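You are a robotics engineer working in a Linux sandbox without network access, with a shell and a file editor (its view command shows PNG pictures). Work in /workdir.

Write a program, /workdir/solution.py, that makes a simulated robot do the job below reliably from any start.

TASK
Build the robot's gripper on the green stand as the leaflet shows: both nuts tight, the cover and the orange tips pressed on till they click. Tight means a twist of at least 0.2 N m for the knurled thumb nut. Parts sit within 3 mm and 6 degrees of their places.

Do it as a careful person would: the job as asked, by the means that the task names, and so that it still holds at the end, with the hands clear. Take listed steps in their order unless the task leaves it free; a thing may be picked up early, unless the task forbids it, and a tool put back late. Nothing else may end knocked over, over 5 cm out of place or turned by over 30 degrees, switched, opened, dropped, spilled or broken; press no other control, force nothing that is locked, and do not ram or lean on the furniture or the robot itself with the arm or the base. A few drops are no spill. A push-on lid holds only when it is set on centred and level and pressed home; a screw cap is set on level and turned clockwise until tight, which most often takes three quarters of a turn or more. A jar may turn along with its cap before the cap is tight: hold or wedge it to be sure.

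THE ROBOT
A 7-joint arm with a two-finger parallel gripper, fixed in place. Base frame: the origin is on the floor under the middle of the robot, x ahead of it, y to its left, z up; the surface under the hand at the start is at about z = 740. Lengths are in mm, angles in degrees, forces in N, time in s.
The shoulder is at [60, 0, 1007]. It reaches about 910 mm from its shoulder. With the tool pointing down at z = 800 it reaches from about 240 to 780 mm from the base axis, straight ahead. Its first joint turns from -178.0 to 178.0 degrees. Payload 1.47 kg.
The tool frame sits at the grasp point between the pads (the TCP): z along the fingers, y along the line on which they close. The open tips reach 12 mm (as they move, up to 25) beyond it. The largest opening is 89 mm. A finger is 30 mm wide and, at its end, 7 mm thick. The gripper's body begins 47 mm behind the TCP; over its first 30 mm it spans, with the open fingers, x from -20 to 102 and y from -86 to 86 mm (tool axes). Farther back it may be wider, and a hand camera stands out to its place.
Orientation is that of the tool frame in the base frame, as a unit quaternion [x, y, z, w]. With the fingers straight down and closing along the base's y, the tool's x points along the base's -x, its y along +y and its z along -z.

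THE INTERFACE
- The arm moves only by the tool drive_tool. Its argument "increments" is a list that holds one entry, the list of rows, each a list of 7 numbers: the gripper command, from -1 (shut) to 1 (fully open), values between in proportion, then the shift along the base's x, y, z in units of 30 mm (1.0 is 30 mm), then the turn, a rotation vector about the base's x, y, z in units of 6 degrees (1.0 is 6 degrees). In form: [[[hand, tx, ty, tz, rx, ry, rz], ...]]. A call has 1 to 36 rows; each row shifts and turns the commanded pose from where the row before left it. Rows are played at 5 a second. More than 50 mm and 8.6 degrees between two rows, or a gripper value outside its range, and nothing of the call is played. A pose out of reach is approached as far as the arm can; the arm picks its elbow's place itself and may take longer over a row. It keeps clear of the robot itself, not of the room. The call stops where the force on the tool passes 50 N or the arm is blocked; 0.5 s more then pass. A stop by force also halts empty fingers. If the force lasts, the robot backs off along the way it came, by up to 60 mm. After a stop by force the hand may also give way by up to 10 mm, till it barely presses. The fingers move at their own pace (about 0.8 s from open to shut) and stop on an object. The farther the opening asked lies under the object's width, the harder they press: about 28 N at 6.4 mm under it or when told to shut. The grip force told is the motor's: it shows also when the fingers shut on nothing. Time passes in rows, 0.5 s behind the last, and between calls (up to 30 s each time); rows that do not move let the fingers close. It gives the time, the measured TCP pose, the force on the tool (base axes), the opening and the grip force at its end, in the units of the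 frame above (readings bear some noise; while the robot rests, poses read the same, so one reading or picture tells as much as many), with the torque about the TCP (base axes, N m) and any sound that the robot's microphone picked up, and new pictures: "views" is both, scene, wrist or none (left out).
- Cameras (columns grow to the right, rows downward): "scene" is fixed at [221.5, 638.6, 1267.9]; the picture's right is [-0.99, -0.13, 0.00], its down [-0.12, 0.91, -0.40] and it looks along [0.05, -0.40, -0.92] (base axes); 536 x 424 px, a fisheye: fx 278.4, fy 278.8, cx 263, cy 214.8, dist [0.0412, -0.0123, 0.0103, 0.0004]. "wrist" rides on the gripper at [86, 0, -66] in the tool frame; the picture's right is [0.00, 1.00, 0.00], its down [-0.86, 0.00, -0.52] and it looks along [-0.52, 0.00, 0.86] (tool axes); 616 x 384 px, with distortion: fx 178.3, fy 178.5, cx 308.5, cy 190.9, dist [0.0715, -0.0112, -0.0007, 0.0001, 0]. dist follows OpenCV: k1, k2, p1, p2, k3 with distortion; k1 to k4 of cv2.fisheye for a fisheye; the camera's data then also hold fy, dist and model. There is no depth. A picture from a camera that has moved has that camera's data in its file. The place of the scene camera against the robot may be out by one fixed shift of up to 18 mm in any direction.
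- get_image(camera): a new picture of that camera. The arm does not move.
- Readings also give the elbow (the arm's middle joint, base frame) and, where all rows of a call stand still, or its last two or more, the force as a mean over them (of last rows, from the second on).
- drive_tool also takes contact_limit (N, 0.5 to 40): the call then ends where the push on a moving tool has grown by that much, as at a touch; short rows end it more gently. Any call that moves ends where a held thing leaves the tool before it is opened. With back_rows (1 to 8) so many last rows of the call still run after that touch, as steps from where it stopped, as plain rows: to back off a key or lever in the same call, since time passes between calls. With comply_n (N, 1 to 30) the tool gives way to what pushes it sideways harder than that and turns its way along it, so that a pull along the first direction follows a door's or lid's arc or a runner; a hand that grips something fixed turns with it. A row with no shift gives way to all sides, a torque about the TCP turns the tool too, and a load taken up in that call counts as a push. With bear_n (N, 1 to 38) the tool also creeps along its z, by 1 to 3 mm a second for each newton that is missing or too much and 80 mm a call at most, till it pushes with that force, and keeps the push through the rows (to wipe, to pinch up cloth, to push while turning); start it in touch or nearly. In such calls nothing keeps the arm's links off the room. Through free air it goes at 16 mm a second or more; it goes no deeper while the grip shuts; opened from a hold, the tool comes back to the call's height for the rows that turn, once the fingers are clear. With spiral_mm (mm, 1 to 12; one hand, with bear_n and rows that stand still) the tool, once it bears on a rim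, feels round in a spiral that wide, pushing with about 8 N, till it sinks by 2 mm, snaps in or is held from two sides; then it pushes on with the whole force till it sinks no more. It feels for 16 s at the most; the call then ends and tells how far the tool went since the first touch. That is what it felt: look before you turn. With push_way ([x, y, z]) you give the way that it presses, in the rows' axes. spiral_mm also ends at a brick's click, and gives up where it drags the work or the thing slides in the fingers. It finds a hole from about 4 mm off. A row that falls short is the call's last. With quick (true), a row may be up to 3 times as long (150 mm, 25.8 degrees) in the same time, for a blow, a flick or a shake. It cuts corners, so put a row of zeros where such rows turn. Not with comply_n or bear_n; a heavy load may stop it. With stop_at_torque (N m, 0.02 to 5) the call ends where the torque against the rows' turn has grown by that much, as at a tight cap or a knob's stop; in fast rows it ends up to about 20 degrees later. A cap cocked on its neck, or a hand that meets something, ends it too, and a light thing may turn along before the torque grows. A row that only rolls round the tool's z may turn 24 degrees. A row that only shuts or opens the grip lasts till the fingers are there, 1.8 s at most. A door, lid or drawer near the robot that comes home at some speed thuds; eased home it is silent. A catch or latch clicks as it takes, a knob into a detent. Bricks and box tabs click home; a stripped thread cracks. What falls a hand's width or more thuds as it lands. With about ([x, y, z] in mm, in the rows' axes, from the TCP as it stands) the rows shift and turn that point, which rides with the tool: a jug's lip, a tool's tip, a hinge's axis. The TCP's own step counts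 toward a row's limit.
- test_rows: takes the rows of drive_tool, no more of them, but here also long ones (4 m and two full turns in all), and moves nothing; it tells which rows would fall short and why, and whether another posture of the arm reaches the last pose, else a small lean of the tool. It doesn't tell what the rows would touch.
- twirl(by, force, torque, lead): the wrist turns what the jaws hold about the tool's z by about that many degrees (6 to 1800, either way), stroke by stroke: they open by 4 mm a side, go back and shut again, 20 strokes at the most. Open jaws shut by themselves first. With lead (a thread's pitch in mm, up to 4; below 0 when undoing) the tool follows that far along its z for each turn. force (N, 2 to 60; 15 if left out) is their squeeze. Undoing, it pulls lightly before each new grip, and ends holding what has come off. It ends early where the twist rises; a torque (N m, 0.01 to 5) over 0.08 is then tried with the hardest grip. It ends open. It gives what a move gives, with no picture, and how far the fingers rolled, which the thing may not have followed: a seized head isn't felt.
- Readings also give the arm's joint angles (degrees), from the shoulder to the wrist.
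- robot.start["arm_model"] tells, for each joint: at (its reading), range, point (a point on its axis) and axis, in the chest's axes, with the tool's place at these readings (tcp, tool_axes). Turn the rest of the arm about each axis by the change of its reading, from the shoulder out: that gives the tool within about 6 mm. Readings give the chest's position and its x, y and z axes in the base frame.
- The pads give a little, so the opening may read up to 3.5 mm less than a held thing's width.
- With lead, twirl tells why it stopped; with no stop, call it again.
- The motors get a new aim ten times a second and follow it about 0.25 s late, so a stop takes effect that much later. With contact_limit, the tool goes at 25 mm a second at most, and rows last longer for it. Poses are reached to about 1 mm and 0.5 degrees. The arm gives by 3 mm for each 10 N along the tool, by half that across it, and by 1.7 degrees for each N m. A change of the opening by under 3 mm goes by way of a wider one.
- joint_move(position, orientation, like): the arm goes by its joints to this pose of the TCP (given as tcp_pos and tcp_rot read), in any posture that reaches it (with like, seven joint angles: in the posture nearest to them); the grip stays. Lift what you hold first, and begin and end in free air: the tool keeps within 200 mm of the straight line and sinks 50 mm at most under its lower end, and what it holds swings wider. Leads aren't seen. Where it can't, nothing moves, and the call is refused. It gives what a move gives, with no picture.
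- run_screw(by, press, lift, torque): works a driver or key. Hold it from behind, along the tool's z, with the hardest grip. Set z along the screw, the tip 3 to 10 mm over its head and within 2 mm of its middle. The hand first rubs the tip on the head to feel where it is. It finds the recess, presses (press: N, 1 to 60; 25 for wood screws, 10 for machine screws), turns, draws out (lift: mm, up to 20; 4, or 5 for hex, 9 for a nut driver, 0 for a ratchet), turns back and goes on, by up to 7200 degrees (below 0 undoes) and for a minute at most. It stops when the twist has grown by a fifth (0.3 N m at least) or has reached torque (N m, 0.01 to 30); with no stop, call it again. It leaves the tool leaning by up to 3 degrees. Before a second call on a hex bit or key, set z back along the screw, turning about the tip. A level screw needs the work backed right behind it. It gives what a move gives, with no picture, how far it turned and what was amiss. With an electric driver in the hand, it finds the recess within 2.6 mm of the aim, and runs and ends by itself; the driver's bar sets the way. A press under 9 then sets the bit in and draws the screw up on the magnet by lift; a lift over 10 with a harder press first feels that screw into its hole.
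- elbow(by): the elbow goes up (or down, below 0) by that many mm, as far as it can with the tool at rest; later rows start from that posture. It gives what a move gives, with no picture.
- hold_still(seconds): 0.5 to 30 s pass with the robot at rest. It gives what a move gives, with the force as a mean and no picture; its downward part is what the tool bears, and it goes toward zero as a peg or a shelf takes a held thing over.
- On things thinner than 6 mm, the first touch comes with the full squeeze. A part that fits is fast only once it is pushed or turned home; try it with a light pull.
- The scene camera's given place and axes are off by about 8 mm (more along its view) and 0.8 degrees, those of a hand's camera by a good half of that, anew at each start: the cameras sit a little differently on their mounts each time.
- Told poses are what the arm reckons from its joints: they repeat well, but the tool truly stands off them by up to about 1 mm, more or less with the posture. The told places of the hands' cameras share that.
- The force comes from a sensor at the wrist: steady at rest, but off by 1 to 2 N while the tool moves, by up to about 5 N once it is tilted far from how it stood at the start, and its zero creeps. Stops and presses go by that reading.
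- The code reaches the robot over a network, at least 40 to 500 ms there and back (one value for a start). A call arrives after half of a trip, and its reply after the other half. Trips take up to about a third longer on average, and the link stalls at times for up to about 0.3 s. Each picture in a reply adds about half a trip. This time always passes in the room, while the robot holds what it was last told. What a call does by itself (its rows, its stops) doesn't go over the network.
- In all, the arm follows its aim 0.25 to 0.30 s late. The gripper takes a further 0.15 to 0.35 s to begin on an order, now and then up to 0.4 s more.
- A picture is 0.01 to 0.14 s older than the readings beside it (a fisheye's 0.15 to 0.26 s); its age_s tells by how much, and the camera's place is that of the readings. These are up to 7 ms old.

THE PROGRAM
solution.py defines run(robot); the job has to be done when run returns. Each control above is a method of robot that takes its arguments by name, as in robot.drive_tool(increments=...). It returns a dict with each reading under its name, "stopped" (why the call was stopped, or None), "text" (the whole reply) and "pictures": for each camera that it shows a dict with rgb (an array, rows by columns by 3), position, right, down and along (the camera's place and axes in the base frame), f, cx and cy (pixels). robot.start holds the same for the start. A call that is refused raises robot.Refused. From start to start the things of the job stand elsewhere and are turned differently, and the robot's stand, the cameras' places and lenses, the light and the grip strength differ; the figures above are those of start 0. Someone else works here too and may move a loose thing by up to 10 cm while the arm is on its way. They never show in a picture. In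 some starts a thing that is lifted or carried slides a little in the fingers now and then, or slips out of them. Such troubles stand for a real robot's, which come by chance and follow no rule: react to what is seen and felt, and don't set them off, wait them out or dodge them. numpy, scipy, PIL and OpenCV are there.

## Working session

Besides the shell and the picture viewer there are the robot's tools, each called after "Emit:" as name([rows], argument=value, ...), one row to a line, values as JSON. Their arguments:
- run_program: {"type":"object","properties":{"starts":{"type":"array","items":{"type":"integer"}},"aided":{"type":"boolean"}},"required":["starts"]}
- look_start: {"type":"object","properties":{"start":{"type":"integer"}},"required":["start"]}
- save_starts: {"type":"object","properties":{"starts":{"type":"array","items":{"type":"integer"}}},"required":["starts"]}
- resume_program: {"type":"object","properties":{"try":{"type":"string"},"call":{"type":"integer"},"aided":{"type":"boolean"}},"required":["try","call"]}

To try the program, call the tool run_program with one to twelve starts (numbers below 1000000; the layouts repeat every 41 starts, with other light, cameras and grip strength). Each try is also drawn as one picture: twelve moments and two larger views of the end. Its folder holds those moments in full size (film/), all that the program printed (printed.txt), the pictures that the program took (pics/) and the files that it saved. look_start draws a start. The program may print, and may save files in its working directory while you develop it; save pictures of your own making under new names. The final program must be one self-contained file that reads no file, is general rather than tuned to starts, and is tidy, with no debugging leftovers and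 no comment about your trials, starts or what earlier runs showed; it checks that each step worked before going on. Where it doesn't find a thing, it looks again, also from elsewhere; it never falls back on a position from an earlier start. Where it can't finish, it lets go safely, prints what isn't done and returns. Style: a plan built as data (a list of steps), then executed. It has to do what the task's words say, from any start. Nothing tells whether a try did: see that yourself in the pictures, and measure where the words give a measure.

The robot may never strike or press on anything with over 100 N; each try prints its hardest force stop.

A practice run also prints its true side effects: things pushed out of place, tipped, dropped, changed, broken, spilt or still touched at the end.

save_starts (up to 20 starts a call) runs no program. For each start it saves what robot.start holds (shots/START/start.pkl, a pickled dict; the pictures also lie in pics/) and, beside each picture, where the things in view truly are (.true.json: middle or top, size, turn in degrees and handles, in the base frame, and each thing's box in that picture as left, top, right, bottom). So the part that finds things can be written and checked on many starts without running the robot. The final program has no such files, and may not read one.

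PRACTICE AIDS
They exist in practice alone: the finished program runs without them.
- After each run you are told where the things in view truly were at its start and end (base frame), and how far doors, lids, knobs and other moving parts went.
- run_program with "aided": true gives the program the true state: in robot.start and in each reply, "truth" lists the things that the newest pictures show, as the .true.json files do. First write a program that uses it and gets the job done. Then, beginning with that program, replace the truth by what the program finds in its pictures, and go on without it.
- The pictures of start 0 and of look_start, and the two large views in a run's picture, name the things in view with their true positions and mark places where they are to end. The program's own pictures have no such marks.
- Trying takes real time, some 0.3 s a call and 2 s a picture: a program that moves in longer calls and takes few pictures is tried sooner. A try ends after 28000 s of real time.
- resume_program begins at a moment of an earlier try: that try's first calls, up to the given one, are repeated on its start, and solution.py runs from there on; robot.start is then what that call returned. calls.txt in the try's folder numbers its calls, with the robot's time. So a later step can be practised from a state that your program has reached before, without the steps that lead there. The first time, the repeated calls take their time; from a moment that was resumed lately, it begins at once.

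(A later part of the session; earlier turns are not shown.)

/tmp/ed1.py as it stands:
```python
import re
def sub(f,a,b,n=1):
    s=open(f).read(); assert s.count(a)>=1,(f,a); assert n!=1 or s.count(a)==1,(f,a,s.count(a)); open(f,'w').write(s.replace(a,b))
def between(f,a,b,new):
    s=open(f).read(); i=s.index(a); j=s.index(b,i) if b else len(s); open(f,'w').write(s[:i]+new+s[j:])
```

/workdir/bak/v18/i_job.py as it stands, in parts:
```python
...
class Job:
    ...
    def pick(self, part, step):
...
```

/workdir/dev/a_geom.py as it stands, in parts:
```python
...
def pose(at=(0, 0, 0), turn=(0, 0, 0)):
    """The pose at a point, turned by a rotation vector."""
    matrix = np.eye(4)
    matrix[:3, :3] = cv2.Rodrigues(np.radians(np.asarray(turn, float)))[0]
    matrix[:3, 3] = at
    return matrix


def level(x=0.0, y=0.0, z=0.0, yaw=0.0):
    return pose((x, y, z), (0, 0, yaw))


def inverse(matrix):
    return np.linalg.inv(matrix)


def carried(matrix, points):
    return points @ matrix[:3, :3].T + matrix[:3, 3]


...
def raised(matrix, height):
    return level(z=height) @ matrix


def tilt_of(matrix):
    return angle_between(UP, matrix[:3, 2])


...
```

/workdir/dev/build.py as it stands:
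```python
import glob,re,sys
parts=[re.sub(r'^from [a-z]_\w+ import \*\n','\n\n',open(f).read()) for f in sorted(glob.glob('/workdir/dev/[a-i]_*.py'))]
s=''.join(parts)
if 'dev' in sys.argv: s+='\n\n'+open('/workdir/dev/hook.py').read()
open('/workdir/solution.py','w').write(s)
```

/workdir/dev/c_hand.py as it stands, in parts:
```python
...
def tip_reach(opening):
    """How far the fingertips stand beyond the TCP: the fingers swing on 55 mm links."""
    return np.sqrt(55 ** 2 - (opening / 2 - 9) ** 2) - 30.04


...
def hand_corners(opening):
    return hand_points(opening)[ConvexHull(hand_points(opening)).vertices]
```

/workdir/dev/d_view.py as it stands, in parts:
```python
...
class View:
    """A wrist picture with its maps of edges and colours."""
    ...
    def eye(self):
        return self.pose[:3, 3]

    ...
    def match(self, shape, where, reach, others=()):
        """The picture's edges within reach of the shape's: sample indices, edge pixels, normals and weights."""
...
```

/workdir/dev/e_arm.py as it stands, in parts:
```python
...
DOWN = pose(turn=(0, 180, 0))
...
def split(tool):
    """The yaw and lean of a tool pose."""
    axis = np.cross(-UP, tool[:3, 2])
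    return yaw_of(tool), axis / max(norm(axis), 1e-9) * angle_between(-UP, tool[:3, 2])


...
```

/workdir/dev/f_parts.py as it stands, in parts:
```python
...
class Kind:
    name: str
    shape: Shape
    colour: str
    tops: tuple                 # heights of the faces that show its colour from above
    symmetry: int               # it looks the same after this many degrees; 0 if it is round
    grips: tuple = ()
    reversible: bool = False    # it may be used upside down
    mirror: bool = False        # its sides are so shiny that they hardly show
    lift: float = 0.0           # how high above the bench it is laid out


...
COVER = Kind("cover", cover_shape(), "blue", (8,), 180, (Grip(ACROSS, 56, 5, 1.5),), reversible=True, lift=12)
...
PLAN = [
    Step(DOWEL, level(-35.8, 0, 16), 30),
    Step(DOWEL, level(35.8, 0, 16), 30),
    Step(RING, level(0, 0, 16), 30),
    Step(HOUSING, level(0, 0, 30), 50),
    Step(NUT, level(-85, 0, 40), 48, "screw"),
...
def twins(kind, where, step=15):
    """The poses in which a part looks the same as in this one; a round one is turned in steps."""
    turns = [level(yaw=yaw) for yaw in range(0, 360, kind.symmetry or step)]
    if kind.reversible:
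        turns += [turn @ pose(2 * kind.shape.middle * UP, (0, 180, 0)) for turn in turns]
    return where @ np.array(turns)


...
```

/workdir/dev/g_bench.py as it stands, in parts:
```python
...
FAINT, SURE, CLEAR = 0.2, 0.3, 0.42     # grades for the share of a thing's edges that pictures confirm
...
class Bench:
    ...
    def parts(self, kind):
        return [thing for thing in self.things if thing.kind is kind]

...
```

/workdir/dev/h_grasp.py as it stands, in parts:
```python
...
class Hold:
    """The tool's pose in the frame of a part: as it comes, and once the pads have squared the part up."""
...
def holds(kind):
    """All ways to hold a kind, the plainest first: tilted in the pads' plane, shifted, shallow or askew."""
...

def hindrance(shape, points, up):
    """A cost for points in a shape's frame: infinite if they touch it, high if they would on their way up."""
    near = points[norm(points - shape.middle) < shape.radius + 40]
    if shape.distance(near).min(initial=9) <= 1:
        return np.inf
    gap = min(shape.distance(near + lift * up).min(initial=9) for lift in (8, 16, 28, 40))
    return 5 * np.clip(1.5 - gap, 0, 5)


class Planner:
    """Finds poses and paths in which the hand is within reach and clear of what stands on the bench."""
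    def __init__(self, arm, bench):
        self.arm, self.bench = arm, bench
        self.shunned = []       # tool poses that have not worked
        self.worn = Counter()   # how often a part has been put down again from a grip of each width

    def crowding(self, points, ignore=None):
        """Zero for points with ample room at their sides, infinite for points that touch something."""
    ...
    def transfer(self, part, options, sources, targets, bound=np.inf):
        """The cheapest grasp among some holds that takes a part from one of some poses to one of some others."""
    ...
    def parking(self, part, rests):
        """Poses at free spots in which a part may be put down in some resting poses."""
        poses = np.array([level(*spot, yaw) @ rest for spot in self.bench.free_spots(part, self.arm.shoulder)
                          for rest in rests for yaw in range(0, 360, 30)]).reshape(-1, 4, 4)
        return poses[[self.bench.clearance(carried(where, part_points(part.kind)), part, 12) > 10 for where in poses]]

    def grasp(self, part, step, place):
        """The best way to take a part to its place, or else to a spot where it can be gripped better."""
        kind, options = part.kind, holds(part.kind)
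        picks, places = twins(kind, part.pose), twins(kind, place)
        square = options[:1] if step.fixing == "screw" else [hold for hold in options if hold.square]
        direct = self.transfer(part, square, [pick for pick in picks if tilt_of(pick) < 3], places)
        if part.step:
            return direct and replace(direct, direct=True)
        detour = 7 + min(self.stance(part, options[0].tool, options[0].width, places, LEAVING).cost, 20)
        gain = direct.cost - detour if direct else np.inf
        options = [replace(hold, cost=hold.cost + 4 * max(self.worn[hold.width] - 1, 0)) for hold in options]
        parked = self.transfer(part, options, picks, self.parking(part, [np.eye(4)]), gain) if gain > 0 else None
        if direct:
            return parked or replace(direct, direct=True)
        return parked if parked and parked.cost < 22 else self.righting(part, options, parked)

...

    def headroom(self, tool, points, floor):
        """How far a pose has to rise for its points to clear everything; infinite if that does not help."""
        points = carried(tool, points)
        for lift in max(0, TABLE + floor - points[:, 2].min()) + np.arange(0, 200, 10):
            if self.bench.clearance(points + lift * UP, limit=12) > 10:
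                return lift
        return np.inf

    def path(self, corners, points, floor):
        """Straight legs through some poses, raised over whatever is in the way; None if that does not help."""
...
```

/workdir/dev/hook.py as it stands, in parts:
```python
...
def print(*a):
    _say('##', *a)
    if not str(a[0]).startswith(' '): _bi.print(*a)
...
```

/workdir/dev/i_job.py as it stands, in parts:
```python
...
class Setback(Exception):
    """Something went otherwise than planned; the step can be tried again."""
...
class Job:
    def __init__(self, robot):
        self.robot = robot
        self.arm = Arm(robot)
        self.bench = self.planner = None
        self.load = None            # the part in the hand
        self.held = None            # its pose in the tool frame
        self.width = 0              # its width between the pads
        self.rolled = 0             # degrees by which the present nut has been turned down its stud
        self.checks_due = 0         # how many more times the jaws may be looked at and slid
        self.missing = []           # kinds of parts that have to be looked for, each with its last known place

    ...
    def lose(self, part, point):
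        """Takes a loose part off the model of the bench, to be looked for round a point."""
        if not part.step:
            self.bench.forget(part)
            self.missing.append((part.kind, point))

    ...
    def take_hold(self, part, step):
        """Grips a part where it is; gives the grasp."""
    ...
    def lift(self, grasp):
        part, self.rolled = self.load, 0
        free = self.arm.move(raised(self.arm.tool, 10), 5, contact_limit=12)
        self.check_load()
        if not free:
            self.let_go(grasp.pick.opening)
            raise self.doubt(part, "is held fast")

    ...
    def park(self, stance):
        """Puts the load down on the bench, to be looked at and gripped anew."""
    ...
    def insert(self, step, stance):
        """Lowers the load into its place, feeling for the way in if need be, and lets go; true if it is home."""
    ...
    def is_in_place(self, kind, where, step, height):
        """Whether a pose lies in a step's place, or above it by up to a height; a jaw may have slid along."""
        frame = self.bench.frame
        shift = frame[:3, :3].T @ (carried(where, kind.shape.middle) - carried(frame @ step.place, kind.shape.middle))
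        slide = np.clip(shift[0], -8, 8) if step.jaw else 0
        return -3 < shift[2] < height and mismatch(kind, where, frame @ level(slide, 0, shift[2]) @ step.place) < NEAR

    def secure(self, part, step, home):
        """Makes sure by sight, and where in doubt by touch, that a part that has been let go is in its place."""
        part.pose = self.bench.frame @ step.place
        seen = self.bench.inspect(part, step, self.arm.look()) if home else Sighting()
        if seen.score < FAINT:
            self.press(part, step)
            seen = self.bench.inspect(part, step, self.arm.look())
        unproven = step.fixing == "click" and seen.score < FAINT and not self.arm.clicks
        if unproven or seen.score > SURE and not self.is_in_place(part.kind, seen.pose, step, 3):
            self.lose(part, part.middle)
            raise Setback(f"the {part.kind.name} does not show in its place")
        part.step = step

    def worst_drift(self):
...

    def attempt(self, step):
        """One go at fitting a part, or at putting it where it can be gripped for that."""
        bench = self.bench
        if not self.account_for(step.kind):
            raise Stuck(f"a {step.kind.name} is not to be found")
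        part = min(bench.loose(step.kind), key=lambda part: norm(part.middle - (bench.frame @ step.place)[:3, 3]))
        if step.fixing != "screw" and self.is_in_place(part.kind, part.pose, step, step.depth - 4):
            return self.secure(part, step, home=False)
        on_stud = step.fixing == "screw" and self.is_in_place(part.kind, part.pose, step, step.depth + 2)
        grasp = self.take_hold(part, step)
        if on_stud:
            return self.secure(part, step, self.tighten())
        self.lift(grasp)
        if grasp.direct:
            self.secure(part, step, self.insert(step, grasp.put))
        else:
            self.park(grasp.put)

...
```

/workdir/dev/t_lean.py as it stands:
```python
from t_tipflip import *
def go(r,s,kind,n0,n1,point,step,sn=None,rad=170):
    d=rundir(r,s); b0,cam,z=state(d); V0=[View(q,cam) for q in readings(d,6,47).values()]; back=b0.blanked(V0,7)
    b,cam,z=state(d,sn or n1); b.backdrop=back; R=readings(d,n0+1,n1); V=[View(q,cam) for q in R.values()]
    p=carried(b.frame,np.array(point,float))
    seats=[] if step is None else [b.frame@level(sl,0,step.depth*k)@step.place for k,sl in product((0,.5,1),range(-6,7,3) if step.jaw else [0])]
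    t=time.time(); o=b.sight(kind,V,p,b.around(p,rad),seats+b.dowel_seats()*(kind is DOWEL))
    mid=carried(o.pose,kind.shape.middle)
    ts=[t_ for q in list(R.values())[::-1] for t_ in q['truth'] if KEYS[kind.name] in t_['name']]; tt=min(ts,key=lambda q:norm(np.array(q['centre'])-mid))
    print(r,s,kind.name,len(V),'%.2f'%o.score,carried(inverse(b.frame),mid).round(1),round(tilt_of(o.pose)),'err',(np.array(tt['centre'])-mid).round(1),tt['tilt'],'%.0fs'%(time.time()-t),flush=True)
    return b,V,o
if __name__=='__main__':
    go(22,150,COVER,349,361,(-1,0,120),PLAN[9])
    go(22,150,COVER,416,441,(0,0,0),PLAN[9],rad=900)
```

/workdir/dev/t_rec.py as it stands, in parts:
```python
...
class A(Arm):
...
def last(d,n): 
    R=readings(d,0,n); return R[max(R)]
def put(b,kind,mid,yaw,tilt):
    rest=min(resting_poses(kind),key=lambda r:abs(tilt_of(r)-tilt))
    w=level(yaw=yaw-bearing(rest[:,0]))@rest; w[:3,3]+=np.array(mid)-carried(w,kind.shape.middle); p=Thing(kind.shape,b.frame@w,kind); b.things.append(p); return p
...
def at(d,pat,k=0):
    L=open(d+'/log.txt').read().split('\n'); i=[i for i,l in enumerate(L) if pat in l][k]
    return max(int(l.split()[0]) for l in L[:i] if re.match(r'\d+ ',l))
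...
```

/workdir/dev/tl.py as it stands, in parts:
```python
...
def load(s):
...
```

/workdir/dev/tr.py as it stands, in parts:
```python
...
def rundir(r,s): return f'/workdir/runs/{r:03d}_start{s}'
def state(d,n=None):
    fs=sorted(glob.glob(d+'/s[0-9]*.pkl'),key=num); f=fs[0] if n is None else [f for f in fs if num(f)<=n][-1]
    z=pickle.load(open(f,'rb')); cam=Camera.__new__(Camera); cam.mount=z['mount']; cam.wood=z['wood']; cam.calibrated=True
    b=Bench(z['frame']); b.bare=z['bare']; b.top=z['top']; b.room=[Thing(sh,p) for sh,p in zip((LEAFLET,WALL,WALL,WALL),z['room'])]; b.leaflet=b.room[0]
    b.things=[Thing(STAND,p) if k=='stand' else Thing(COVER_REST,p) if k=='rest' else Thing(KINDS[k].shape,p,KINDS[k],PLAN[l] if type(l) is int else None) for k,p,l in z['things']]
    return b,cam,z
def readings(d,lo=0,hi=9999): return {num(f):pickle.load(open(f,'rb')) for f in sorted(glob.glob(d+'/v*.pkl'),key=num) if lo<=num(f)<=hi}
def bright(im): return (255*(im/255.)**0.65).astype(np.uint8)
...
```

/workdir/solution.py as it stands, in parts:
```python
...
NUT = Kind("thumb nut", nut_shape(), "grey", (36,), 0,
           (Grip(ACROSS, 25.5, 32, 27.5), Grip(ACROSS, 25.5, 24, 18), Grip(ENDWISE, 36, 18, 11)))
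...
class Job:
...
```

```bash
cd /workdir/runs; grep "^##" 026_start188/log.txt | grep -vE "thing|gap|## hand .*tool x [^S]*$" | cut -c1-130 | sed -n '/grasp cover/,$p' | head -90
```

```text
## grasp cover [297.3, -47.8, 16.0] y179 t0 direct True lean 0/0 to t0 w56 h0.0 p0.2 q0.3
## relocate cover 0.6 [-0.5, 0.2, 0.0] 
## relocate cover 0.63 [-0.6, -0.4, 0.0] 
## lose cover [170.0, -28.0, 130.0]
## Setback: the cover slipped out of the fingers.
## sight cover 0.71 [155.6, -32.3, 4.0] y91 t0 
## grasp cover [155.6, -32.3, 4.0] y91 t0 None
## touch cover [155.6, -32.3, 32.3] y91.2 t0.0 1
## relocate cover 0.77 [0.1, 0.3, 0.0] 
## drag cover [0.0, 45.0, 0.0]
## lose cover [155.0, -32.0, 4.0]
## Setback: the cover lay where the hand could not grip it.
## sight cover 0.69 [156.2, 0.7, 4.0] y91 t0 
## grasp cover [156.2, 0.7, 4.0] y91 t0 None
## touch cover [156.2, 0.7, 32.3] y91.3 t0.0 1
## relocate cover 0.75 [-0.1, -0.3, 0.0] 
## drag cover [0.0, 45.0, 0.0]
## lose cover [156.0, 1.0, 4.0]
## Setback: the cover lay where the hand could not grip it.
## sight cover 0.69 [156.5, 25.3, 4.0] y91 t0 
## grasp cover [156.5, 25.3, 4.0] y91 t0 None
## touch cover [156.5, 25.3, 32.3] y91.0 t0.0 1
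## relocate cover 0.79 [0.1, -0.2, 0.0] 
## drag cover [23.0, 39.0, 0.0]
## lose cover [157.0, 25.0, 4.0]
## Setback: the cover lay where the hand could not grip it.
## sight cover 0.69 [163.8, 38.8, 4.0] y91 t0 
## grasp cover [163.8, 38.8, 4.0] y91 t0 None
## touch cover [163.8, 38.8, 32.3] y90.8 t0.0 1
## relocate cover 0.75 [-0.0, 0.1, 0.0] 
## drag cover [23.0, 39.0, 0.0]
## lose cover [164.0, 39.0, 4.0]
## Setback: the cover lay where the hand could not grip it.
## sight cover 0.67 [182.6, 72.0, 4.0] y91 t0 
## grasp cover [182.6, 72.0, 4.0] y91 t0 direct True lean 0/0 to t0 w56 h0.0 p0.1 q0.3
## relocate cover 0.72 [-0.1, 0.0, 0.0] 
## relocate cover 0.65 [0.2, -0.1, 0.0] 
## touch cover [0.0, 0.0, 102.3] y90.0 t0.0 1
## relocate cover 0.8 [0.7, -0.8, 0.0] 
## placed cover 
## drift jaw left -0.8  score 0.54
## drift jaw right -0.0  score 0.66
## grasp finger [319.1, 134.8, 31.0] y33 t0 direct True lean 0/0 to t0 w30 h0.0 p0.1 q0.4
## relocate finger 0.66 [-0.9, -0.4, 0.0] 
## relocate finger 0.67 [-0.1, 0.2, 0.0] 
## lose finger [237.0, 102.0, 94.0]
## Setback: the finger slipped out of the fingers.
## sight finger 0.59 [229.3, 96.0, 31.0] y5 t0 
## grasp finger [229.3, 96.0, 31.0] y5 t0 direct True lean 0/0 to t0 w30 h0.0 p0.3 q0.4
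## relocate finger 0.7 [-0.6, -0.4, 0.0] 
## relocate finger 0.67 [0.0, 0.2, 0.0] 
## relocate finger 0.66 [0.0, 0.4, 0.0] 
## placed finger 
## drift finger left 0.4  score 0.67
## drift jaw right 0.0  score 0.49
## grasp finger [317.1, -156.1, 31.0] y11 t0 direct True lean 0/0 to t0 w30 h0.0 p0.1 q0.4
## relocate finger 0.67 [-0.5, -0.1, 0.0] 
## relocate finger 0.64 [-0.1, 0.2, 0.0] 
## relocate finger 0.64 [1.2, -0.2, 0.0] 
## placed finger 
## drift finger left 0.5  score 0.67
## drift finger right -1.1  score 0.70
## grasp orange tip [194.4, -20.3, 11.0] y88 t0 direct True lean 0/0 to t0 w30 h3.0 p0.1 q0.3
## relocate orange tip 0.62 [4.7, -18.8, 0.0] 
## grasp orange tip [213.2, -15.6, 11.0] y81 t0 direct True lean 0/0 to t0 w30 h3.0 p0.1 q0.3
## relocate orange tip 0.66 [0.1, -0.1, 0.0] 
## relocate orange tip 0.65 [-0.5, -0.1, 0.0] 
## touch orange tip [-30.0, 0.0, 175.7] y90.0 t0.0 1
## relocate orange tip 0.7 [1.1, -0.4, 0.0] 
## placed orange tip 
## drift orange tip left 0.0  score 0.63
## drift finger right -1.1  score 0.63
## grasp orange tip [193.7, -115.8, 11.0] y-121 t0 direct True lean 0/0 to t0 w30 h3.0 p0.0 q0.4
## relocate orange tip 0.69 [0.0, -0.0, 0.0] 
## relocate orange tip 0.6 [0.3, -0.6, 0.0] 
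## touch orange tip [30.0, 0.0, 175.7] y90.0 t0.0 1
## relocate orange tip 0.68 [1.0, 0.8, 0.0] 
## placed orange tip 
## drift orange tip left 0.0  score 0.61
## drift orange tip right -1.0  score 0.60
## The gripper is built.
```

```bash
cd /workdir/runs; grep -n "heard" 026_start186/log.txt | cut -c1-200; n=$(grep -n "## placed cover" 026_start186/log.txt | cut -d: -f1); sed -n "$((n-26)),$((n+8))p" 026_start186/log.txt | cut -c1-200; for s in 184 189; do echo "=== $s"; grep -B8 -A14 "heard:.*pop" 026_start$s/log.txt | cut -c1-190; grep -n "heard" 026_start$s/log.txt | cut -c1-160; done
```

```text
1282:1170 2851.4 drive 12 {'bear_n': 15} [-31.3, 1.7, 170.3] y-180.0 t0.3 F [-3.2, -3.3, 15.6] w 30.0 j37,-16,-69 heard: snap
1323:1202 2907.4 drive 12 {'bear_n': 15} [29.5, 2.5, 170.1] y90.2 t0.7 F [-2.7, -1.3, 14.6] w 18.1 j10,-4,6 heard: snap
701 1634.1 drive 13  [-0.4, 0.3, 135.5] y-179.7 t0.2 F [-0.3, 0.8, -0.9] w 55.9 j29,-13,-74 
702 1635.2 drive 2 {'views': 'wrist'} [-0.5, 0.2, 135.9] y-179.9 t0.2 F [-0.3, 0.8, -0.9] w 55.9 j29,-13,-74 
## hand cover  tool x [-1.0, -0.0, -0.0]
703 1636.3 drive 1  [-0.5, 0.2, 135.9] y-179.7 t0.2 F [-0.2, 0.9, -1.0] w 55.9 j29,-13,-74 
## gap 43.3 [-0.6, 0.1]
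704 1640.6 drive 19 {'contact_limit': 4.0} [-0.0, 0.3, 99.2] y-179.7 t0.3 F [0.9, 2.4, -1.7] w 55.5 j28,-16,-72 stopped in row 17: the force on the tool changed by as much as was asked; the commanded 
## gap 6.6 [-0.0, 0.3]
705 1643.8 drive 12 {'bear_n': 15} [-0.3, 1.1, 98.3] y-179.7 t0.4 F [-4.0, -3.8, 13.7] w 55.9 j28,-16,-72 
## gap 5.7 [-0.2, 1.1]
## gap 5.7 [-0.2, 1.1]
706 1660.7 drive 12 {'spiral_mm': 4, 'bear_n': 15} [0.2, 0.8, 98.5] y-179.3 t0.7 F [3.0, 1.9, 10.1] w 55.9 j28,-16,-73 the tool went since the first touch: [-0.1, -0.8, 0.2]
## gap 5.9 [0.3, 0.5]
707 1661.6 drive 1  [0.2, 0.8, 98.6] y-179.3 t0.9 F [4.7, 4.5, 4.6] w 55.9 j28,-16,-73 
708 1663.7 drive 1  [0.0, 0.8, 98.5] y-179.5 t0.8 F [-0.3, 0.8, 0.2] w 66.2 j28,-16,-72 
709 1665.1 drive 3  [-0.6, -4.1, 114.7] y-179.0 t1.8 F [-0.3, 0.7, -0.3] w 66.2 j29,-15,-74 
## touch cover [0.0, 0.0, 102.3] y90.0 t0.0 1
711 1669.3 drive 16  [-1.2, 0.5, 139.9] y90.1 t0.4 F [-0.2, 0.7, 0.3] w 0.0 j16,-6,10 
712 1670.2 drive 1  [0.6, -0.3, 139.7] y90.2 t0.4 F [-0.4, 0.9, 0.2] w 0.0 j16,-6,10 
713 1671.1 drive 1  [-0.3, 0.0, 139.9] y90.2 t0.4 F [-0.4, 0.8, 0.2] w 0.0 j16,-6,10 
714 1676.9 drive 25 {'contact_limit': 20} [-0.5, 0.5, 102.4] y90.2 t0.3 F [-5.9, -5.0, 17.7] w 0.0 j15,-8,11 
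715 1680.6 drive 14 {'contact_limit': 28} [-0.6, 1.3, 102.6] y90.2 t0.2 F [-12.8, -14.7, 41.0] w 0.0 j15,-8,11 
716 1682.2 drive 4  [-0.0, -0.1, 103.3] y90.2 t0.5 F [-0.4, 0.8, 0.0] w 0.0 j15,-7,11 
717 1683.6 drive 3  [0.1, -0.4, 133.5] y90.2 t0.5 F [-0.3, 0.7, -0.1] w 0.0 j16,-6,10 
719 1685.1 drive 3  [0.0, -0.2, 146.9] y89.7 t0.3 F [-0.2, 1.1, -0.1] w 50.0 j16,-7,11 
720 1686.3 drive 2 {'views': 'wrist'} [0.0, -0.2, 146.9] y89.7 t0.3 F [-0.3, 0.9, 0.1] w 50.0 j16,-7,11 
## relocate cover 0.6 [0.8, 0.2, 0.0] 
## placed cover 
722 1688.8 drive 4  [0.0, -45.1, 144.4] y89.7 t0.3 F [0.2, 0.6, 0.1] w 7.0 j17,-4,10 
723 1689.9 drive 2 {'views': 'wrist'} [-0.1, -44.8, 144.5] y89.7 t0.3 F [0.1, 0.9, 0.3] w 7.0 j17,-4,10 
## drift jaw left -1.2  score 0.44
## drift jaw right -0.6  score 0.43
## grasp finger [72.4, 75.5, 31.0] y-65 t0 direct True lean 0/0 to t0 w30 h0.0 p1.3 q0.3
725 1693.8 drive 9  [72.3, 75.8, 97.5] y115.0 t0.3 F [-0.1, 0.7, 0.0] w 44.4 j16,-11,-19 
726 1695.0 drive 2 {'views': 'wrist'} [72.3, 75.5, 97.6] y115.0 t0.3 F [0.0, 0.9, 0.1] w 44.4 j16,-11,-19 
## relocate finger 0.52 [0.1, -0.8, 0.0] 
=== 184
324 781.2 drive 1  [0.0, -0.1, 136.7] y179.9 t0.2 F [-0.3, -0.2, -1.0] w 56.0 j-6,2,-71 
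## gap 43.5 [-0.0, -0.2]
325 785.8 drive 19 {'contact_limit': 4.0} [0.7, 0.8, 93.5] y179.9 t0.2 F [0.2, -1.1, -0.8] w 56.0 j-9,3,-73 heard: snap | stopped in row 19: the force on the tool changed by as much as was a
## gap 0.3 [0.7, 0.8]
## gap 0.3 [0.7, 0.8]
## gap 0.3 [0.7, 0.8]
## gap 0.3 [0.7, 0.8]
326 786.6 drive 1  [0.7, 0.8, 93.5] y179.9 t0.2 F [0.9, -1.2, -2.7] w 56.0 j-9,3,-73 
327 787.8 drive 1  [0.1, 0.7, 94.4] y-179.8 t0.3 F [0.0, 0.0, 0.3] w 65.6 j-9,4,-73 heard: pop
328 788.9 drive 3  [0.5, 0.5, 113.7] y-179.8 t0.3 F [0.0, -0.2, 0.4] w 65.6 j-9,3,-73 
## touch cover [-0.0, 0.0, 102.3] y90.0 t0.0 1
330 792.7 drive 15  [0.1, 0.5, 139.9] y89.7 t0.3 F [-0.3, -0.2, 0.7] w 0.0 j-18,5,15 
331 793.5 drive 1  [0.1, 0.5, 139.8] y89.8 t0.3 F [-0.1, 0.1, 0.7] w 0.0 j-18,5,15 
332 799.3 drive 25 {'contact_limit': 20} [0.2, 0.4, 103.2] y89.8 t0.3 F [-0.6, 0.0, 1.2] w 0.0 j-17,7,14 heard: snap | stopped in row 25: the force on the tool changed by as much as was aske
333 800.7 drive 4  [0.2, -0.5, 128.1] y89.8 t0.3 F [0.1, -0.1, 0.3] w 0.0 j-17,5,15 
334 801.5 drive 1  [0.7, 0.0, 138.0] y89.7 t0.0 F [-0.1, -0.6, 0.3] w 0.0 j-17,5,15 
336 802.8 drive 3  [-0.2, 0.1, 147.3] y90.1 t0.2 F [-0.2, -0.1, 0.3] w 50.0 j-17,4,16 
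337 803.8 drive 2 {'views': 'wrist'} [-0.2, 0.0, 147.1] y90.1 t0.2 F [-0.3, -0.2, 0.3] w 50.0 j-17,4,16 
## relocate cover 0.82 [-0.2, -0.4, 0.0] 
## placed cover 
339 805.9 drive 4  [-0.1, -46.1, 144.7] y90.2 t0.4 F [-0.1, -0.6, 0.5] w 7.6 j-16,2,19 
340 806.9 drive 2 {'views': 'wrist'} [0.2, -45.6, 144.7] y90.1 t0.4 F [-0.3, -0.1, 0.6] w 7.6 j-16,2,19 
## drift jaw left -0.3  score 0.57
418:325 785.8 drive 19 {'contact_limit': 4.0} [0.7, 0.8, 93.5] y179.9 t0.2 F [0.2, -1.1, -0.8] w 56.0 j-9,3,-73 heard: snap | stopped in row 19: the force on th
424:327 787.8 drive 1  [0.1, 0.7, 94.4] y-179.8 t0.3 F [0.0, 0.0, 0.3] w 65.6 j-9,4,-73 heard: pop
429:332 799.3 drive 25 {'contact_limit': 20} [0.2, 0.4, 103.2] y89.8 t0.3 F [-0.6, 0.0, 1.2] w 0.0 j-17,7,14 heard: snap | stopped in row 25: the force on the t
543:418 933.1 drive 12 {'bear_n': 15} [-30.2, 1.4, 170.7] y90.2 t0.1 F [-3.9, -2.6, 14.9] w 18.0 j-7,1,21 heard: snap
588:454 982.5 drive 12 {'bear_n': 15} [28.5, 1.3, 169.8] y179.9 t0.2 F [-3.9, 0.9, 14.2] w 30.0 j-1,0,-73 heard: snap
=== 189
378 1084.3 drive 1  [-0.0, -0.0, 136.8] y179.6 t0.1 F [0.2, -0.3, -1.7] w 56.0 j52,-20,-62 
## gap 43.4 [-0.1, -0.0]
379 1089.1 drive 19 {'contact_limit': 4.0} [0.3, 0.5, 93.3] y179.6 t0.3 F [1.1, -1.1, -1.6] w 56.0 j48,-25,-58 heard: snap | stopped in row 19: the force on the tool changed by as much as wa
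## gap -0.1 [0.3, 0.5]
## gap -0.1 [0.3, 0.5]
## gap -0.1 [0.3, 0.5]
## gap -0.1 [0.3, 0.5]
380 1090.2 drive 1  [0.3, 0.5, 93.3] y179.6 t0.3 F [1.0, -2.5, -1.8] w 56.0 j48,-25,-58 
381 1091.6 drive 1  [0.3, 0.4, 94.4] y-179.9 t0.3 F [0.6, 0.1, -0.3] w 65.5 j48,-25,-59 heard: pop
382 1093.1 drive 3  [-0.2, 0.0, 112.8] y-179.9 t0.3 F [0.6, 0.0, -0.1] w 65.5 j50,-23,-60 
## touch cover [-0.0, 0.0, 102.3] y90.0 t0.0 1
383 1094.4 elbow  {'by': 300} [-0.2, 0.3, 113.0] y-179.9 t0.2 F [0.8, 0.1, -0.3] w 65.5 j41,-17,-64 out of reach, approached as far as the arm can: row 1
385 1098.6 drive 15  [-0.4, -0.1, 140.5] y89.8 t0.1 F [0.6, 0.2, -0.5] w 0.0 j29,-9,19 
386 1104.5 drive 25 {'contact_limit': 20} [-0.2, 0.7, 102.4] y89.9 t0.1 F [0.8, -0.2, 0.5] w 0.0 j28,-12,21 heard: snap | stopped in row 25: the force on the tool changed by as much as was a
387 1106.2 drive 4  [-0.3, 0.1, 126.9] y89.8 t0.2 F [0.8, -0.3, -0.5] w 0.0 j28,-10,20 
388 1107.2 drive 1  [-0.1, -0.1, 137.1] y89.9 t0.2 F [0.5, -0.1, -0.5] w 0.0 j29,-9,19 
390 1109.0 drive 3  [-0.0, 0.2, 147.1] y89.8 t0.2 F [0.5, 0.3, -0.5] w 50.0 j29,-8,18 
391 1110.3 drive 2 {'views': 'wrist'} [-0.1, 0.3, 147.2] y89.8 t0.2 F [0.6, 0.2, -0.4] w 50.0 j29,-8,18 
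## relocate cover 0.76 [-0.0, -0.2, 0.0] 
## placed cover 
393 1113.0 drive 4  [0.1, -45.8, 144.1] y89.8 t0.2 F [1.0, 0.0, -0.3] w 8.8 j30,-3,16 
394 1114.3 drive 2 {'views': 'wrist'} [0.0, -45.4, 144.3] y89.8 t0.2 F [0.6, -0.1, -0.5] w 8.8 j30,-3,16 
## drift jaw left 1.1  score 0.57
455:379 1089.1 drive 19 {'contact_limit': 4.0} [0.3, 0.5, 93.3] y179.6 t0.3 F [1.1, -1.1, -1.6] w 56.0 j48,-25,-58 heard: snap | stopped in row 19: the force on
461:381 1091.6 drive 1  [0.3, 0.4, 94.4] y-179.9 t0.3 F [0.6, 0.1, -0.3] w 65.5 j48,-25,-59 heard: pop
466:386 1104.5 drive 25 {'contact_limit': 20} [-0.2, 0.7, 102.4] y89.9 t0.1 F [0.8, -0.2, 0.5] w 0.0 j28,-12,21 heard: snap | stopped in row 25: the force on th
605:494 1292.8 drive 12 {'bear_n': 15} [-30.3, 1.4, 169.9] y180.0 t0.3 F [-1.1, -3.5, 14.5] w 30.0 j34,-9,-67 heard: snap
647:527 1351.7 drive 12 {'bear_n': 15} [29.2, 0.8, 169.7] y180.0 t0.5 F [-1.8, -3.2, 14.7] w 30.0 j36,-9,-73 heard: snap
```

```bash
cd /workdir/dev; grep -nE "^## (sight|relocate|lose|hand) cover" -B1 ../runs/026_start186/log.txt | grep -E "views" | cut -c1-30 | tr '\n' ' '; OMP_NUM_THREADS=1 python - <<'EOF'
import sys; sys.path.insert(0,'/workdir/dev')
from t_lean import *
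d=rundir(26,186); L=open(d+'/log.txt').read().split('\n'); N=[int(L[i-1].split()[0]) for i,l in enumerate(L) if re.match(r'## (relocate|hand) cover',l) and L[i-1][0].isdigit()]
print(N); b,cam,z=state(d); ims=[]
for n in N:
    v=View(readings(d,n,n)[n],cam); im=bright(v.rgb)[40:330,130:490].copy(); cv2.putText(im,str(n),(4,20),0,0.7,(255,255,0),2); ims.append(im)
while len(ims)%4: ims.append(ims[0]*0)
cv2.imwrite('/tmp/x.png',np.vstack([np.hstack(ims[k:k+4]) for k in range(0,len(ims),4)])[...,::-1])
EOF
```

```text
672-593 1411.8 drive 2 {'views 676-596 1417.1 drive 2 {'views 684-604 1431.5 drive 2 {'views 697-618 1459.8 drive 2 {'views 701-621 1469.8 drive 2 {'views 705-624 1475.8 drive 2 {'views 721-642 1506.8 drive 2 {'views 725-645 1519.6 drive 2 {'views 729-648 1525.5 drive 2 {'views 745-666 1555.7 drive 2 {'views 751-670 1570.8 drive 2 {'views 769-688 1605.6 drive 2 {'views 773-691 1617.9 drive 2 {'views 777-694 1623.9 drive 2 {'views 785-702 1635.2 drive 2 {'views 808-720 1686.3 drive 2 {'views [593, 596, 604, 621, 624, 645, 648, 670, 691, 694, 702, 720]
```

View /tmp/x.png

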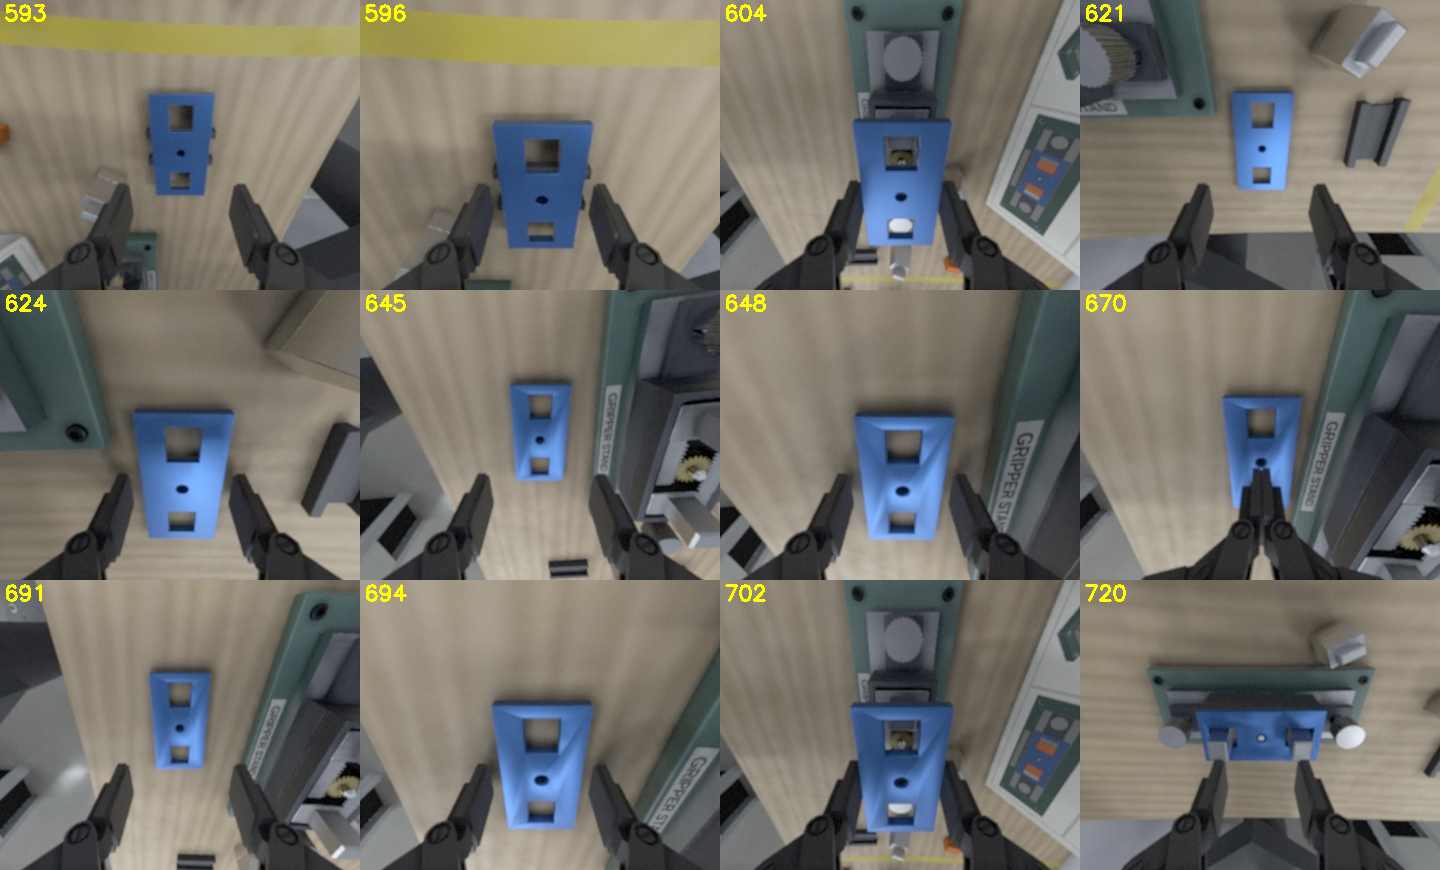

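```bash
cd /workdir/runs; grep -E "^## (sight|placed|relocate) cover.*tilt(1[0-9][0-9])" 0*/log.txt | cut -c1-150 | awk -F: '{c[$1]++; l[$1]=$0} END{for(k in c) print c[k], l[k]}'; echo; for d in 018* 019* 020* 021* 022* 023*; do n=$(grep -c "cover slipped" $d/log.txt); [ $n -gt 0 ] && echo "$d slips:$n snaps:$(grep -ciE 'heard:.*(snap|click)' $d/log.txt) pops:$(grep -ci 'heard:.*pop' $d/log.txt) $(grep -E '^## (The gr|Stopped)' $d/log.txt | cut -c1-40) $(grep '## placed cover' $d/log.txt | tail -1)"; done; echo; grep -hE "^## placed (dowel|centring|pinion).*tilt(1[0-9][0-9])" 0*/log.txt | cut -c1-100 | head; python - <<'EOF'
import pickle,glob
r=pickle.load(open(sorted(glob.glob('/workdir/runs/022_start150/v*.pkl'))[8],'rb'))
for t in r['truth']:
    if any(k in t['name'] for k in('cover','pinion','ring','dowel pin')): print(t)
EOF
```

```text
8 021_start143/log.txt:## placed cover TRUTH d[0.3, -0.4, 0.0] yaw-0.0 tilt180

019_start113 slips:1 snaps:3 pops:0 ## The gripper is built. ## placed cover TRUTH d[0.1, 1.2, 0.0] yaw0.1 tilt0
021_start136 slips:2 snaps:3 pops:0 ## The gripper is built. ## placed cover TRUTH d[-0.3, 0.3, 0.0] yaw-0.0 tilt0
021_start139 slips:1 snaps:0 pops:0 ## Stopped: a cover is not to be found.  
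021_start142 slips:1 snaps:3 pops:0 ## The gripper is built. ## placed cover TRUTH d[-0.0, 0.4, 0.0] yaw-0.1 tilt0
021_start143 slips:1 snaps:2 pops:0 ## The gripper is built. ## placed cover TRUTH d[0.3, -0.4, 0.0] yaw-0.0 tilt180
022_start146 slips:1 snaps:3 pops:0 ## The gripper is built. ## placed cover TRUTH d[1.2, 0.1, 0.0] yaw-0.1 tilt0
022_start150 slips:1 snaps:0 pops:0 ## Stopped: a cover is not to be found.  
022_start152 slips:1 snaps:3 pops:0 ## The gripper is built. ## placed cover TRUTH d[-0.2, -0.1, 0.0] yaw0.0 tilt0
022_start153 slips:1 snaps:4 pops:1 ## The gripper is built. ## placed cover TRUTH d[0.2, -0.4, 0.0] yaw-0.0 tilt0
022_start154 slips:1 snaps:3 pops:0 ## The gripper is built. ## placed cover TRUTH d[0.3, 0.1, 0.0] yaw0.1 tilt0
023_start160 slips:1 snaps:3 pops:0 ## The gripper is built. ## placed cover TRUTH d[-0.4, -0.4, 0.0] yaw0.1 tilt0
023_start161 slips:1 snaps:2 pops:0 ## The gripper is built. ## placed cover TRUTH d[-39.7, 63.5, -59.0] yaw0.1 tilt23
023_start164 slips:1 snaps:0 pops:0 ## Stopped: a cover is not to be found.  

## placed centring ring TRUTH d[-0.5, 0.5, 0.0] yaw0.0 tilt180
## placed dowel pin TRUTH d[2.3, 0.7, 0.0] yaw-0.0 tilt180
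{'name': 'brass centring ring', 'centre': [335.0, 343.0, 754.0], 'size': [28.0, 28.0, 28.0], 'yaw': 138.0, 'tilt': 0, 'foot_top_z': [740.0, 768.0]}
{'name': 'steel dowel pin', 'centre': [222.0, 722.0, 762.0], 'size': [12.0, 12.0, 34.0], 'yaw': 58.0, 'tilt': 0, 'foot_top_z': [745.0, 779.0]}
{'name': 'steel dowel pin', 'centre': [263.0, 697.0, 762.0], 'size': [12.0, 12.0, 34.0], 'yaw': 58.0, 'tilt': 0, 'foot_top_z': [745.0, 779.0]}
{'name': 'brass pinion', 'centre': [288.0, 513.0, 747.0], 'size': [20.0, 20.0, 13.0], 'yaw': -68.0, 'tilt': 0, 'foot_top_z': [740.0, 753.0]}
{'name': 'blue gripper cover', 'centre': [567.0, 352.0, 756.0], 'size': [114.0, 56.0, 8.0], 'yaw': -49.0, 'tilt': 0, 'foot_top_z': [752.0, 760.0]}
```

```bash
cd /workdir/dev; cat > /tmp/e6.py <<'EOF'
exec(open('/tmp/ed1.py').read())
sub('h_grasp.py','''def hindrance(''','''def corner_holds(kind):
    """Holds in which the hand leans far over one end of a flat part and pinches it with the corners of its pads."""
    grip, found = kind.grips[0], []
    for tilt in (62, 68, 56):
        tool = pose((5, 0, 0), (0, tilt, 0)) @ DOWN @ level(z=-tip_reach(grip.width))
        tool = raised(tool, grip.tips - carried(tool, hand_corners(grip.width))[:, 2].min())
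        found.append(Hold(tool, tool, grip.width, False, len(found)))
    return found


def hindrance(''')
sub('h_grasp.py','''        self.worn = Counter()   # how often a part has been put down again from a grip of each width
''','''        self.worn = Counter()   # how often a part has been put down again from a grip of each width
        self.upturned = None    # the kind of a flat part that is known to lie on its wrong face
''')
sub('h_grasp.py','''        kind, options = part.kind, holds(part.kind)
        picks, places''','''        kind, options = part.kind, holds(part.kind)
        if kind is self.upturned:
            return self.overturning(part)
        picks, places''')
sub('h_grasp.py','''    def headroom(''','''    def overturning(self, part):
        """A grasp that sets a flat part on its end so that it falls on its other face, or else lays it handier."""
        kind, picks = part.kind, twins(part.kind, part.pose)
        for angle in (125, 115):
            corners = carried(pose(turn=(0, -angle, 0)), kind.shape.corners)
            foot = corners[corners[:, 2].argmin()]
            on_end = pose((kind.shape.size[0] / 2 - foot[0], 0, -foot[2]), (0, -angle, 0))
            found = self.transfer(part, corner_holds(kind), picks, self.parking(part, [on_end]), 24)
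            if found:
                return found
        return self.transfer(part, holds(kind), picks, self.parking(part, [np.eye(4)]))

    def headroom(''')
sub('i_job.py','''        self.missing = []  ''','''        self.clicked = set()        # steps whose parts have been heard to click
        self.missing = []  ''')
sub('i_job.py','''        unproven = step.fixing == "click" and seen.score < FAINT and not self.arm.clicks
        if unproven or seen.score > SURE and not self.is_in_place(part.kind, seen.pose, step, 3):
            self.lose(part, part.middle)
            raise Setback(f"the {part.kind.name} does not show in its place")
        part.step = step
''','''        if self.arm.clicks:
            self.clicked.add(step)
        silent = step.fixing == "click" and step not in self.clicked
        misplaced = seen.score > SURE and not self.is_in_place(part.kind, seen.pose, step, 3)
        if misplaced or (silent and seen.score < FAINT):
            self.lose(part, part.middle)
            raise Setback(f"the {part.kind.name} does not show in its place")
        if silent and part.kind.reversible:
            self.planner.upturned = part.kind
            raise Setback(f"the {part.kind.name} does not click, so it has to be turned over")
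        part.step = step
''')
sub('i_job.py','''        if step.fixing != "screw" and self.is_in_place(part.kind, part.pose, step, step.depth - 4):
            return''','''        if part.kind is self.planner.upturned:
            return self.turn_over(part, step)
        if step.fixing != "screw" and self.is_in_place(part.kind, part.pose, step, step.depth - 4):
            return''')
sub('i_job.py','''    def attempt(self, step):''','''    def turn_over(self, part, step):
        """One go at turning a flat part on its other face, or at putting it where that can be done."""
        grasp = self.take_hold(part, step)
        self.lift(grasp)
        self.checks_due = 5
        self.park(grasp.put)
        if tilt_of(grasp.put.where) > 90:
            self.planner.upturned = None

    def attempt(self, step):''')
sub('f_parts.py','''# it may be used upside down''','''# it looks the same upside down''')
EOF
python /tmp/e6.py; cat > t_over.py <<'EOF'
from t_tipflip import *
for r,ss in ((25,range(169,181)),(26,range(181,193))):
  for s in ss:
    d=rundir(r,s); n=at(d,'## placed cover'); b,cam,z=state(d,n); pl=Planner(A(last(d,n)),b); p=b.parts(COVER)[0]; p.step=None; pl.upturned=COVER; o=[]
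    for it in range(3):
        t=time.time(); g=pl.grasp(p,PLAN[9],None)
        if not g: o.append('NONE'); break
        o.append('to%d h%.0f p%.1f q%.1f lean%d/%d %s %.0fs'%(tilt_of(g.put.where),g.hold.cost,g.pick.cost,g.put.cost,180-tilt_of(g.pick.where@g.hold.approach),180-tilt_of(g.put.where@g.hold.tool),carried(inverse(b.frame),g.put.where[:3,3]).round(),time.time()-t))
        if tilt_of(g.put.where)>90: break
        p.pose=g.put.where
    print(s,' > '.join(o),flush=True)
EOF
OMP_NUM_THREADS=1 python t_over.py
```

```text
169 to115 h0 p3.4 q2.7 lean61/53 [ 206. -199.   55.] 0s
170 to115 h0 p3.4 q2.7 lean61/53 [ -96. -160.   55.] 0s
171 to115 h0 p3.4 q2.7 lean61/53 [ 166. -167.   55.] 0s
172 to115 h0 p3.4 q2.8 lean61/53 [ -61. -152.   55.] 0s
173 to115 h0 p3.5 q2.8 lean61/53 [ -60. -192.   55.] 0s
174 to115 h0 p3.5 q2.8 lean61/53 [ -40. -200.   55.] 0s
175 to115 h0 p3.4 q2.8 lean61/53 [ 100. -156.   55.] 0s
176 to115 h0 p3.4 q2.8 lean61/53 [ 246. -103.   55.] 0s
177 to115 h0 p3.4 q2.7 lean61/53 [ 170. -135.   55.] 0s
178 to115 h0 p3.4 q2.7 lean61/53 [ 282. -183.   55.] 0s
179 to115 h0 p3.4 q2.8 lean61/53 [ 242. -175.   55.] 0s
180 to115 h0 p3.4 q2.7 lean61/53 [ -88. -164.   55.] 0s
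181 to115 h0 p3.5 q2.9 lean61/53 [165. -30.  55.] 0s
182 to115 h0 p3.4 q2.7 lean61/53 [ 180. -176.   55.] 0s
183 to115 h0 p3.5 q2.7 lean61/53 [ 257. -192.   55.] 0s
184 to115 h0 p3.4 q2.8 lean61/53 [ 184. -175.   55.] 0s
185 to115 h0 p3.4 q2.8 lean61/53 [ 310. -219.   55.] 0s
186 to115 h0 p3.4 q2.9 lean61/53 [ 113. -122.   55.] 0s
187 to115 h0 p3.5 q2.7 lean61/53 [ 174. -147.   55.] 0s
188 to115 h0 p3.5 q2.9 lean61/53 [216.  64.  55.] 0s
189 to115 h0 p3.4 q2.7 lean61/53 [ 274. -203.   55.] 0s
190 to115 h0 p3.5 q2.9 lean61/53 [  11. -154.   55.] 0s
191 to115 h0 p3.4 q2.9 lean61/53 [  23. -174.   55.] 0s
192 to115 h0 p3.5 q2.9 lean61/53 [-358. -211.   55.] 0s
```

```bash
cd /workdir/dev; cat > /tmp/e7.py <<'EOF'
exec(open('/tmp/ed1.py').read())
between('h_grasp.py','    def overturning(','    def headroom(','''    def overturning(self, part):
        """A grasp that sets a flat part on its end so that it falls on its other face, or else lays it handier."""
        kind, picks, past_upright = part.kind, twins(part.kind, part.pose), pose(turn=(0, -115, 0))
        foot = min(carried(past_upright, kind.shape.corners), key=lambda corner: corner[2])
        on_end = level(kind.shape.size[0] / 2 - foot[0], 0, -foot[2]) @ past_upright
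        return (self.transfer(part, corner_holds(kind), picks, self.parking(part, [on_end]), 24)
                or self.transfer(part, holds(kind), picks, self.parking(part, [np.eye(4)])))

''')
EOF
python /tmp/e7.py; OMP_NUM_THREADS=1 python t_over.py | head -3; cat > flip_test.py <<'EOF'
PLAN[:] = [s for s in PLAN if s.kind is not NUT][:8]
_co = Job.carry_out
def _carry(self, steps):
    if steps[-1].kind is COVER: self.planner.upturned = COVER
    return _co(self, steps)
Job.carry_out = _carry
EOF
python build.py dev; cat flip_test.py >> ../solution.py
```

```text
169 to115 h0 p3.4 q2.7 lean61/53 [ 206. -199.   55.] 0s
170 to115 h0 p3.4 q2.7 lean61/53 [ -96. -160.   55.] 0s
171 to115 h0 p3.4 q2.7 lean61/53 [ 166. -167.   55.] 0s
Traceback (most recent call last):
  File "/workdir/dev/t_over.py", line 11, in <module>
    print(s,' > '.join(o),flush=True)
    ~~~~~^^^^^^^^^^^^^^^^^^^^^^^^^^^^
BrokenPipeError: [Errno 32] Broken pipe
Exception ignored on flushing sys.stdout:
BrokenPipeError: [Errno 32] Broken pipe
```

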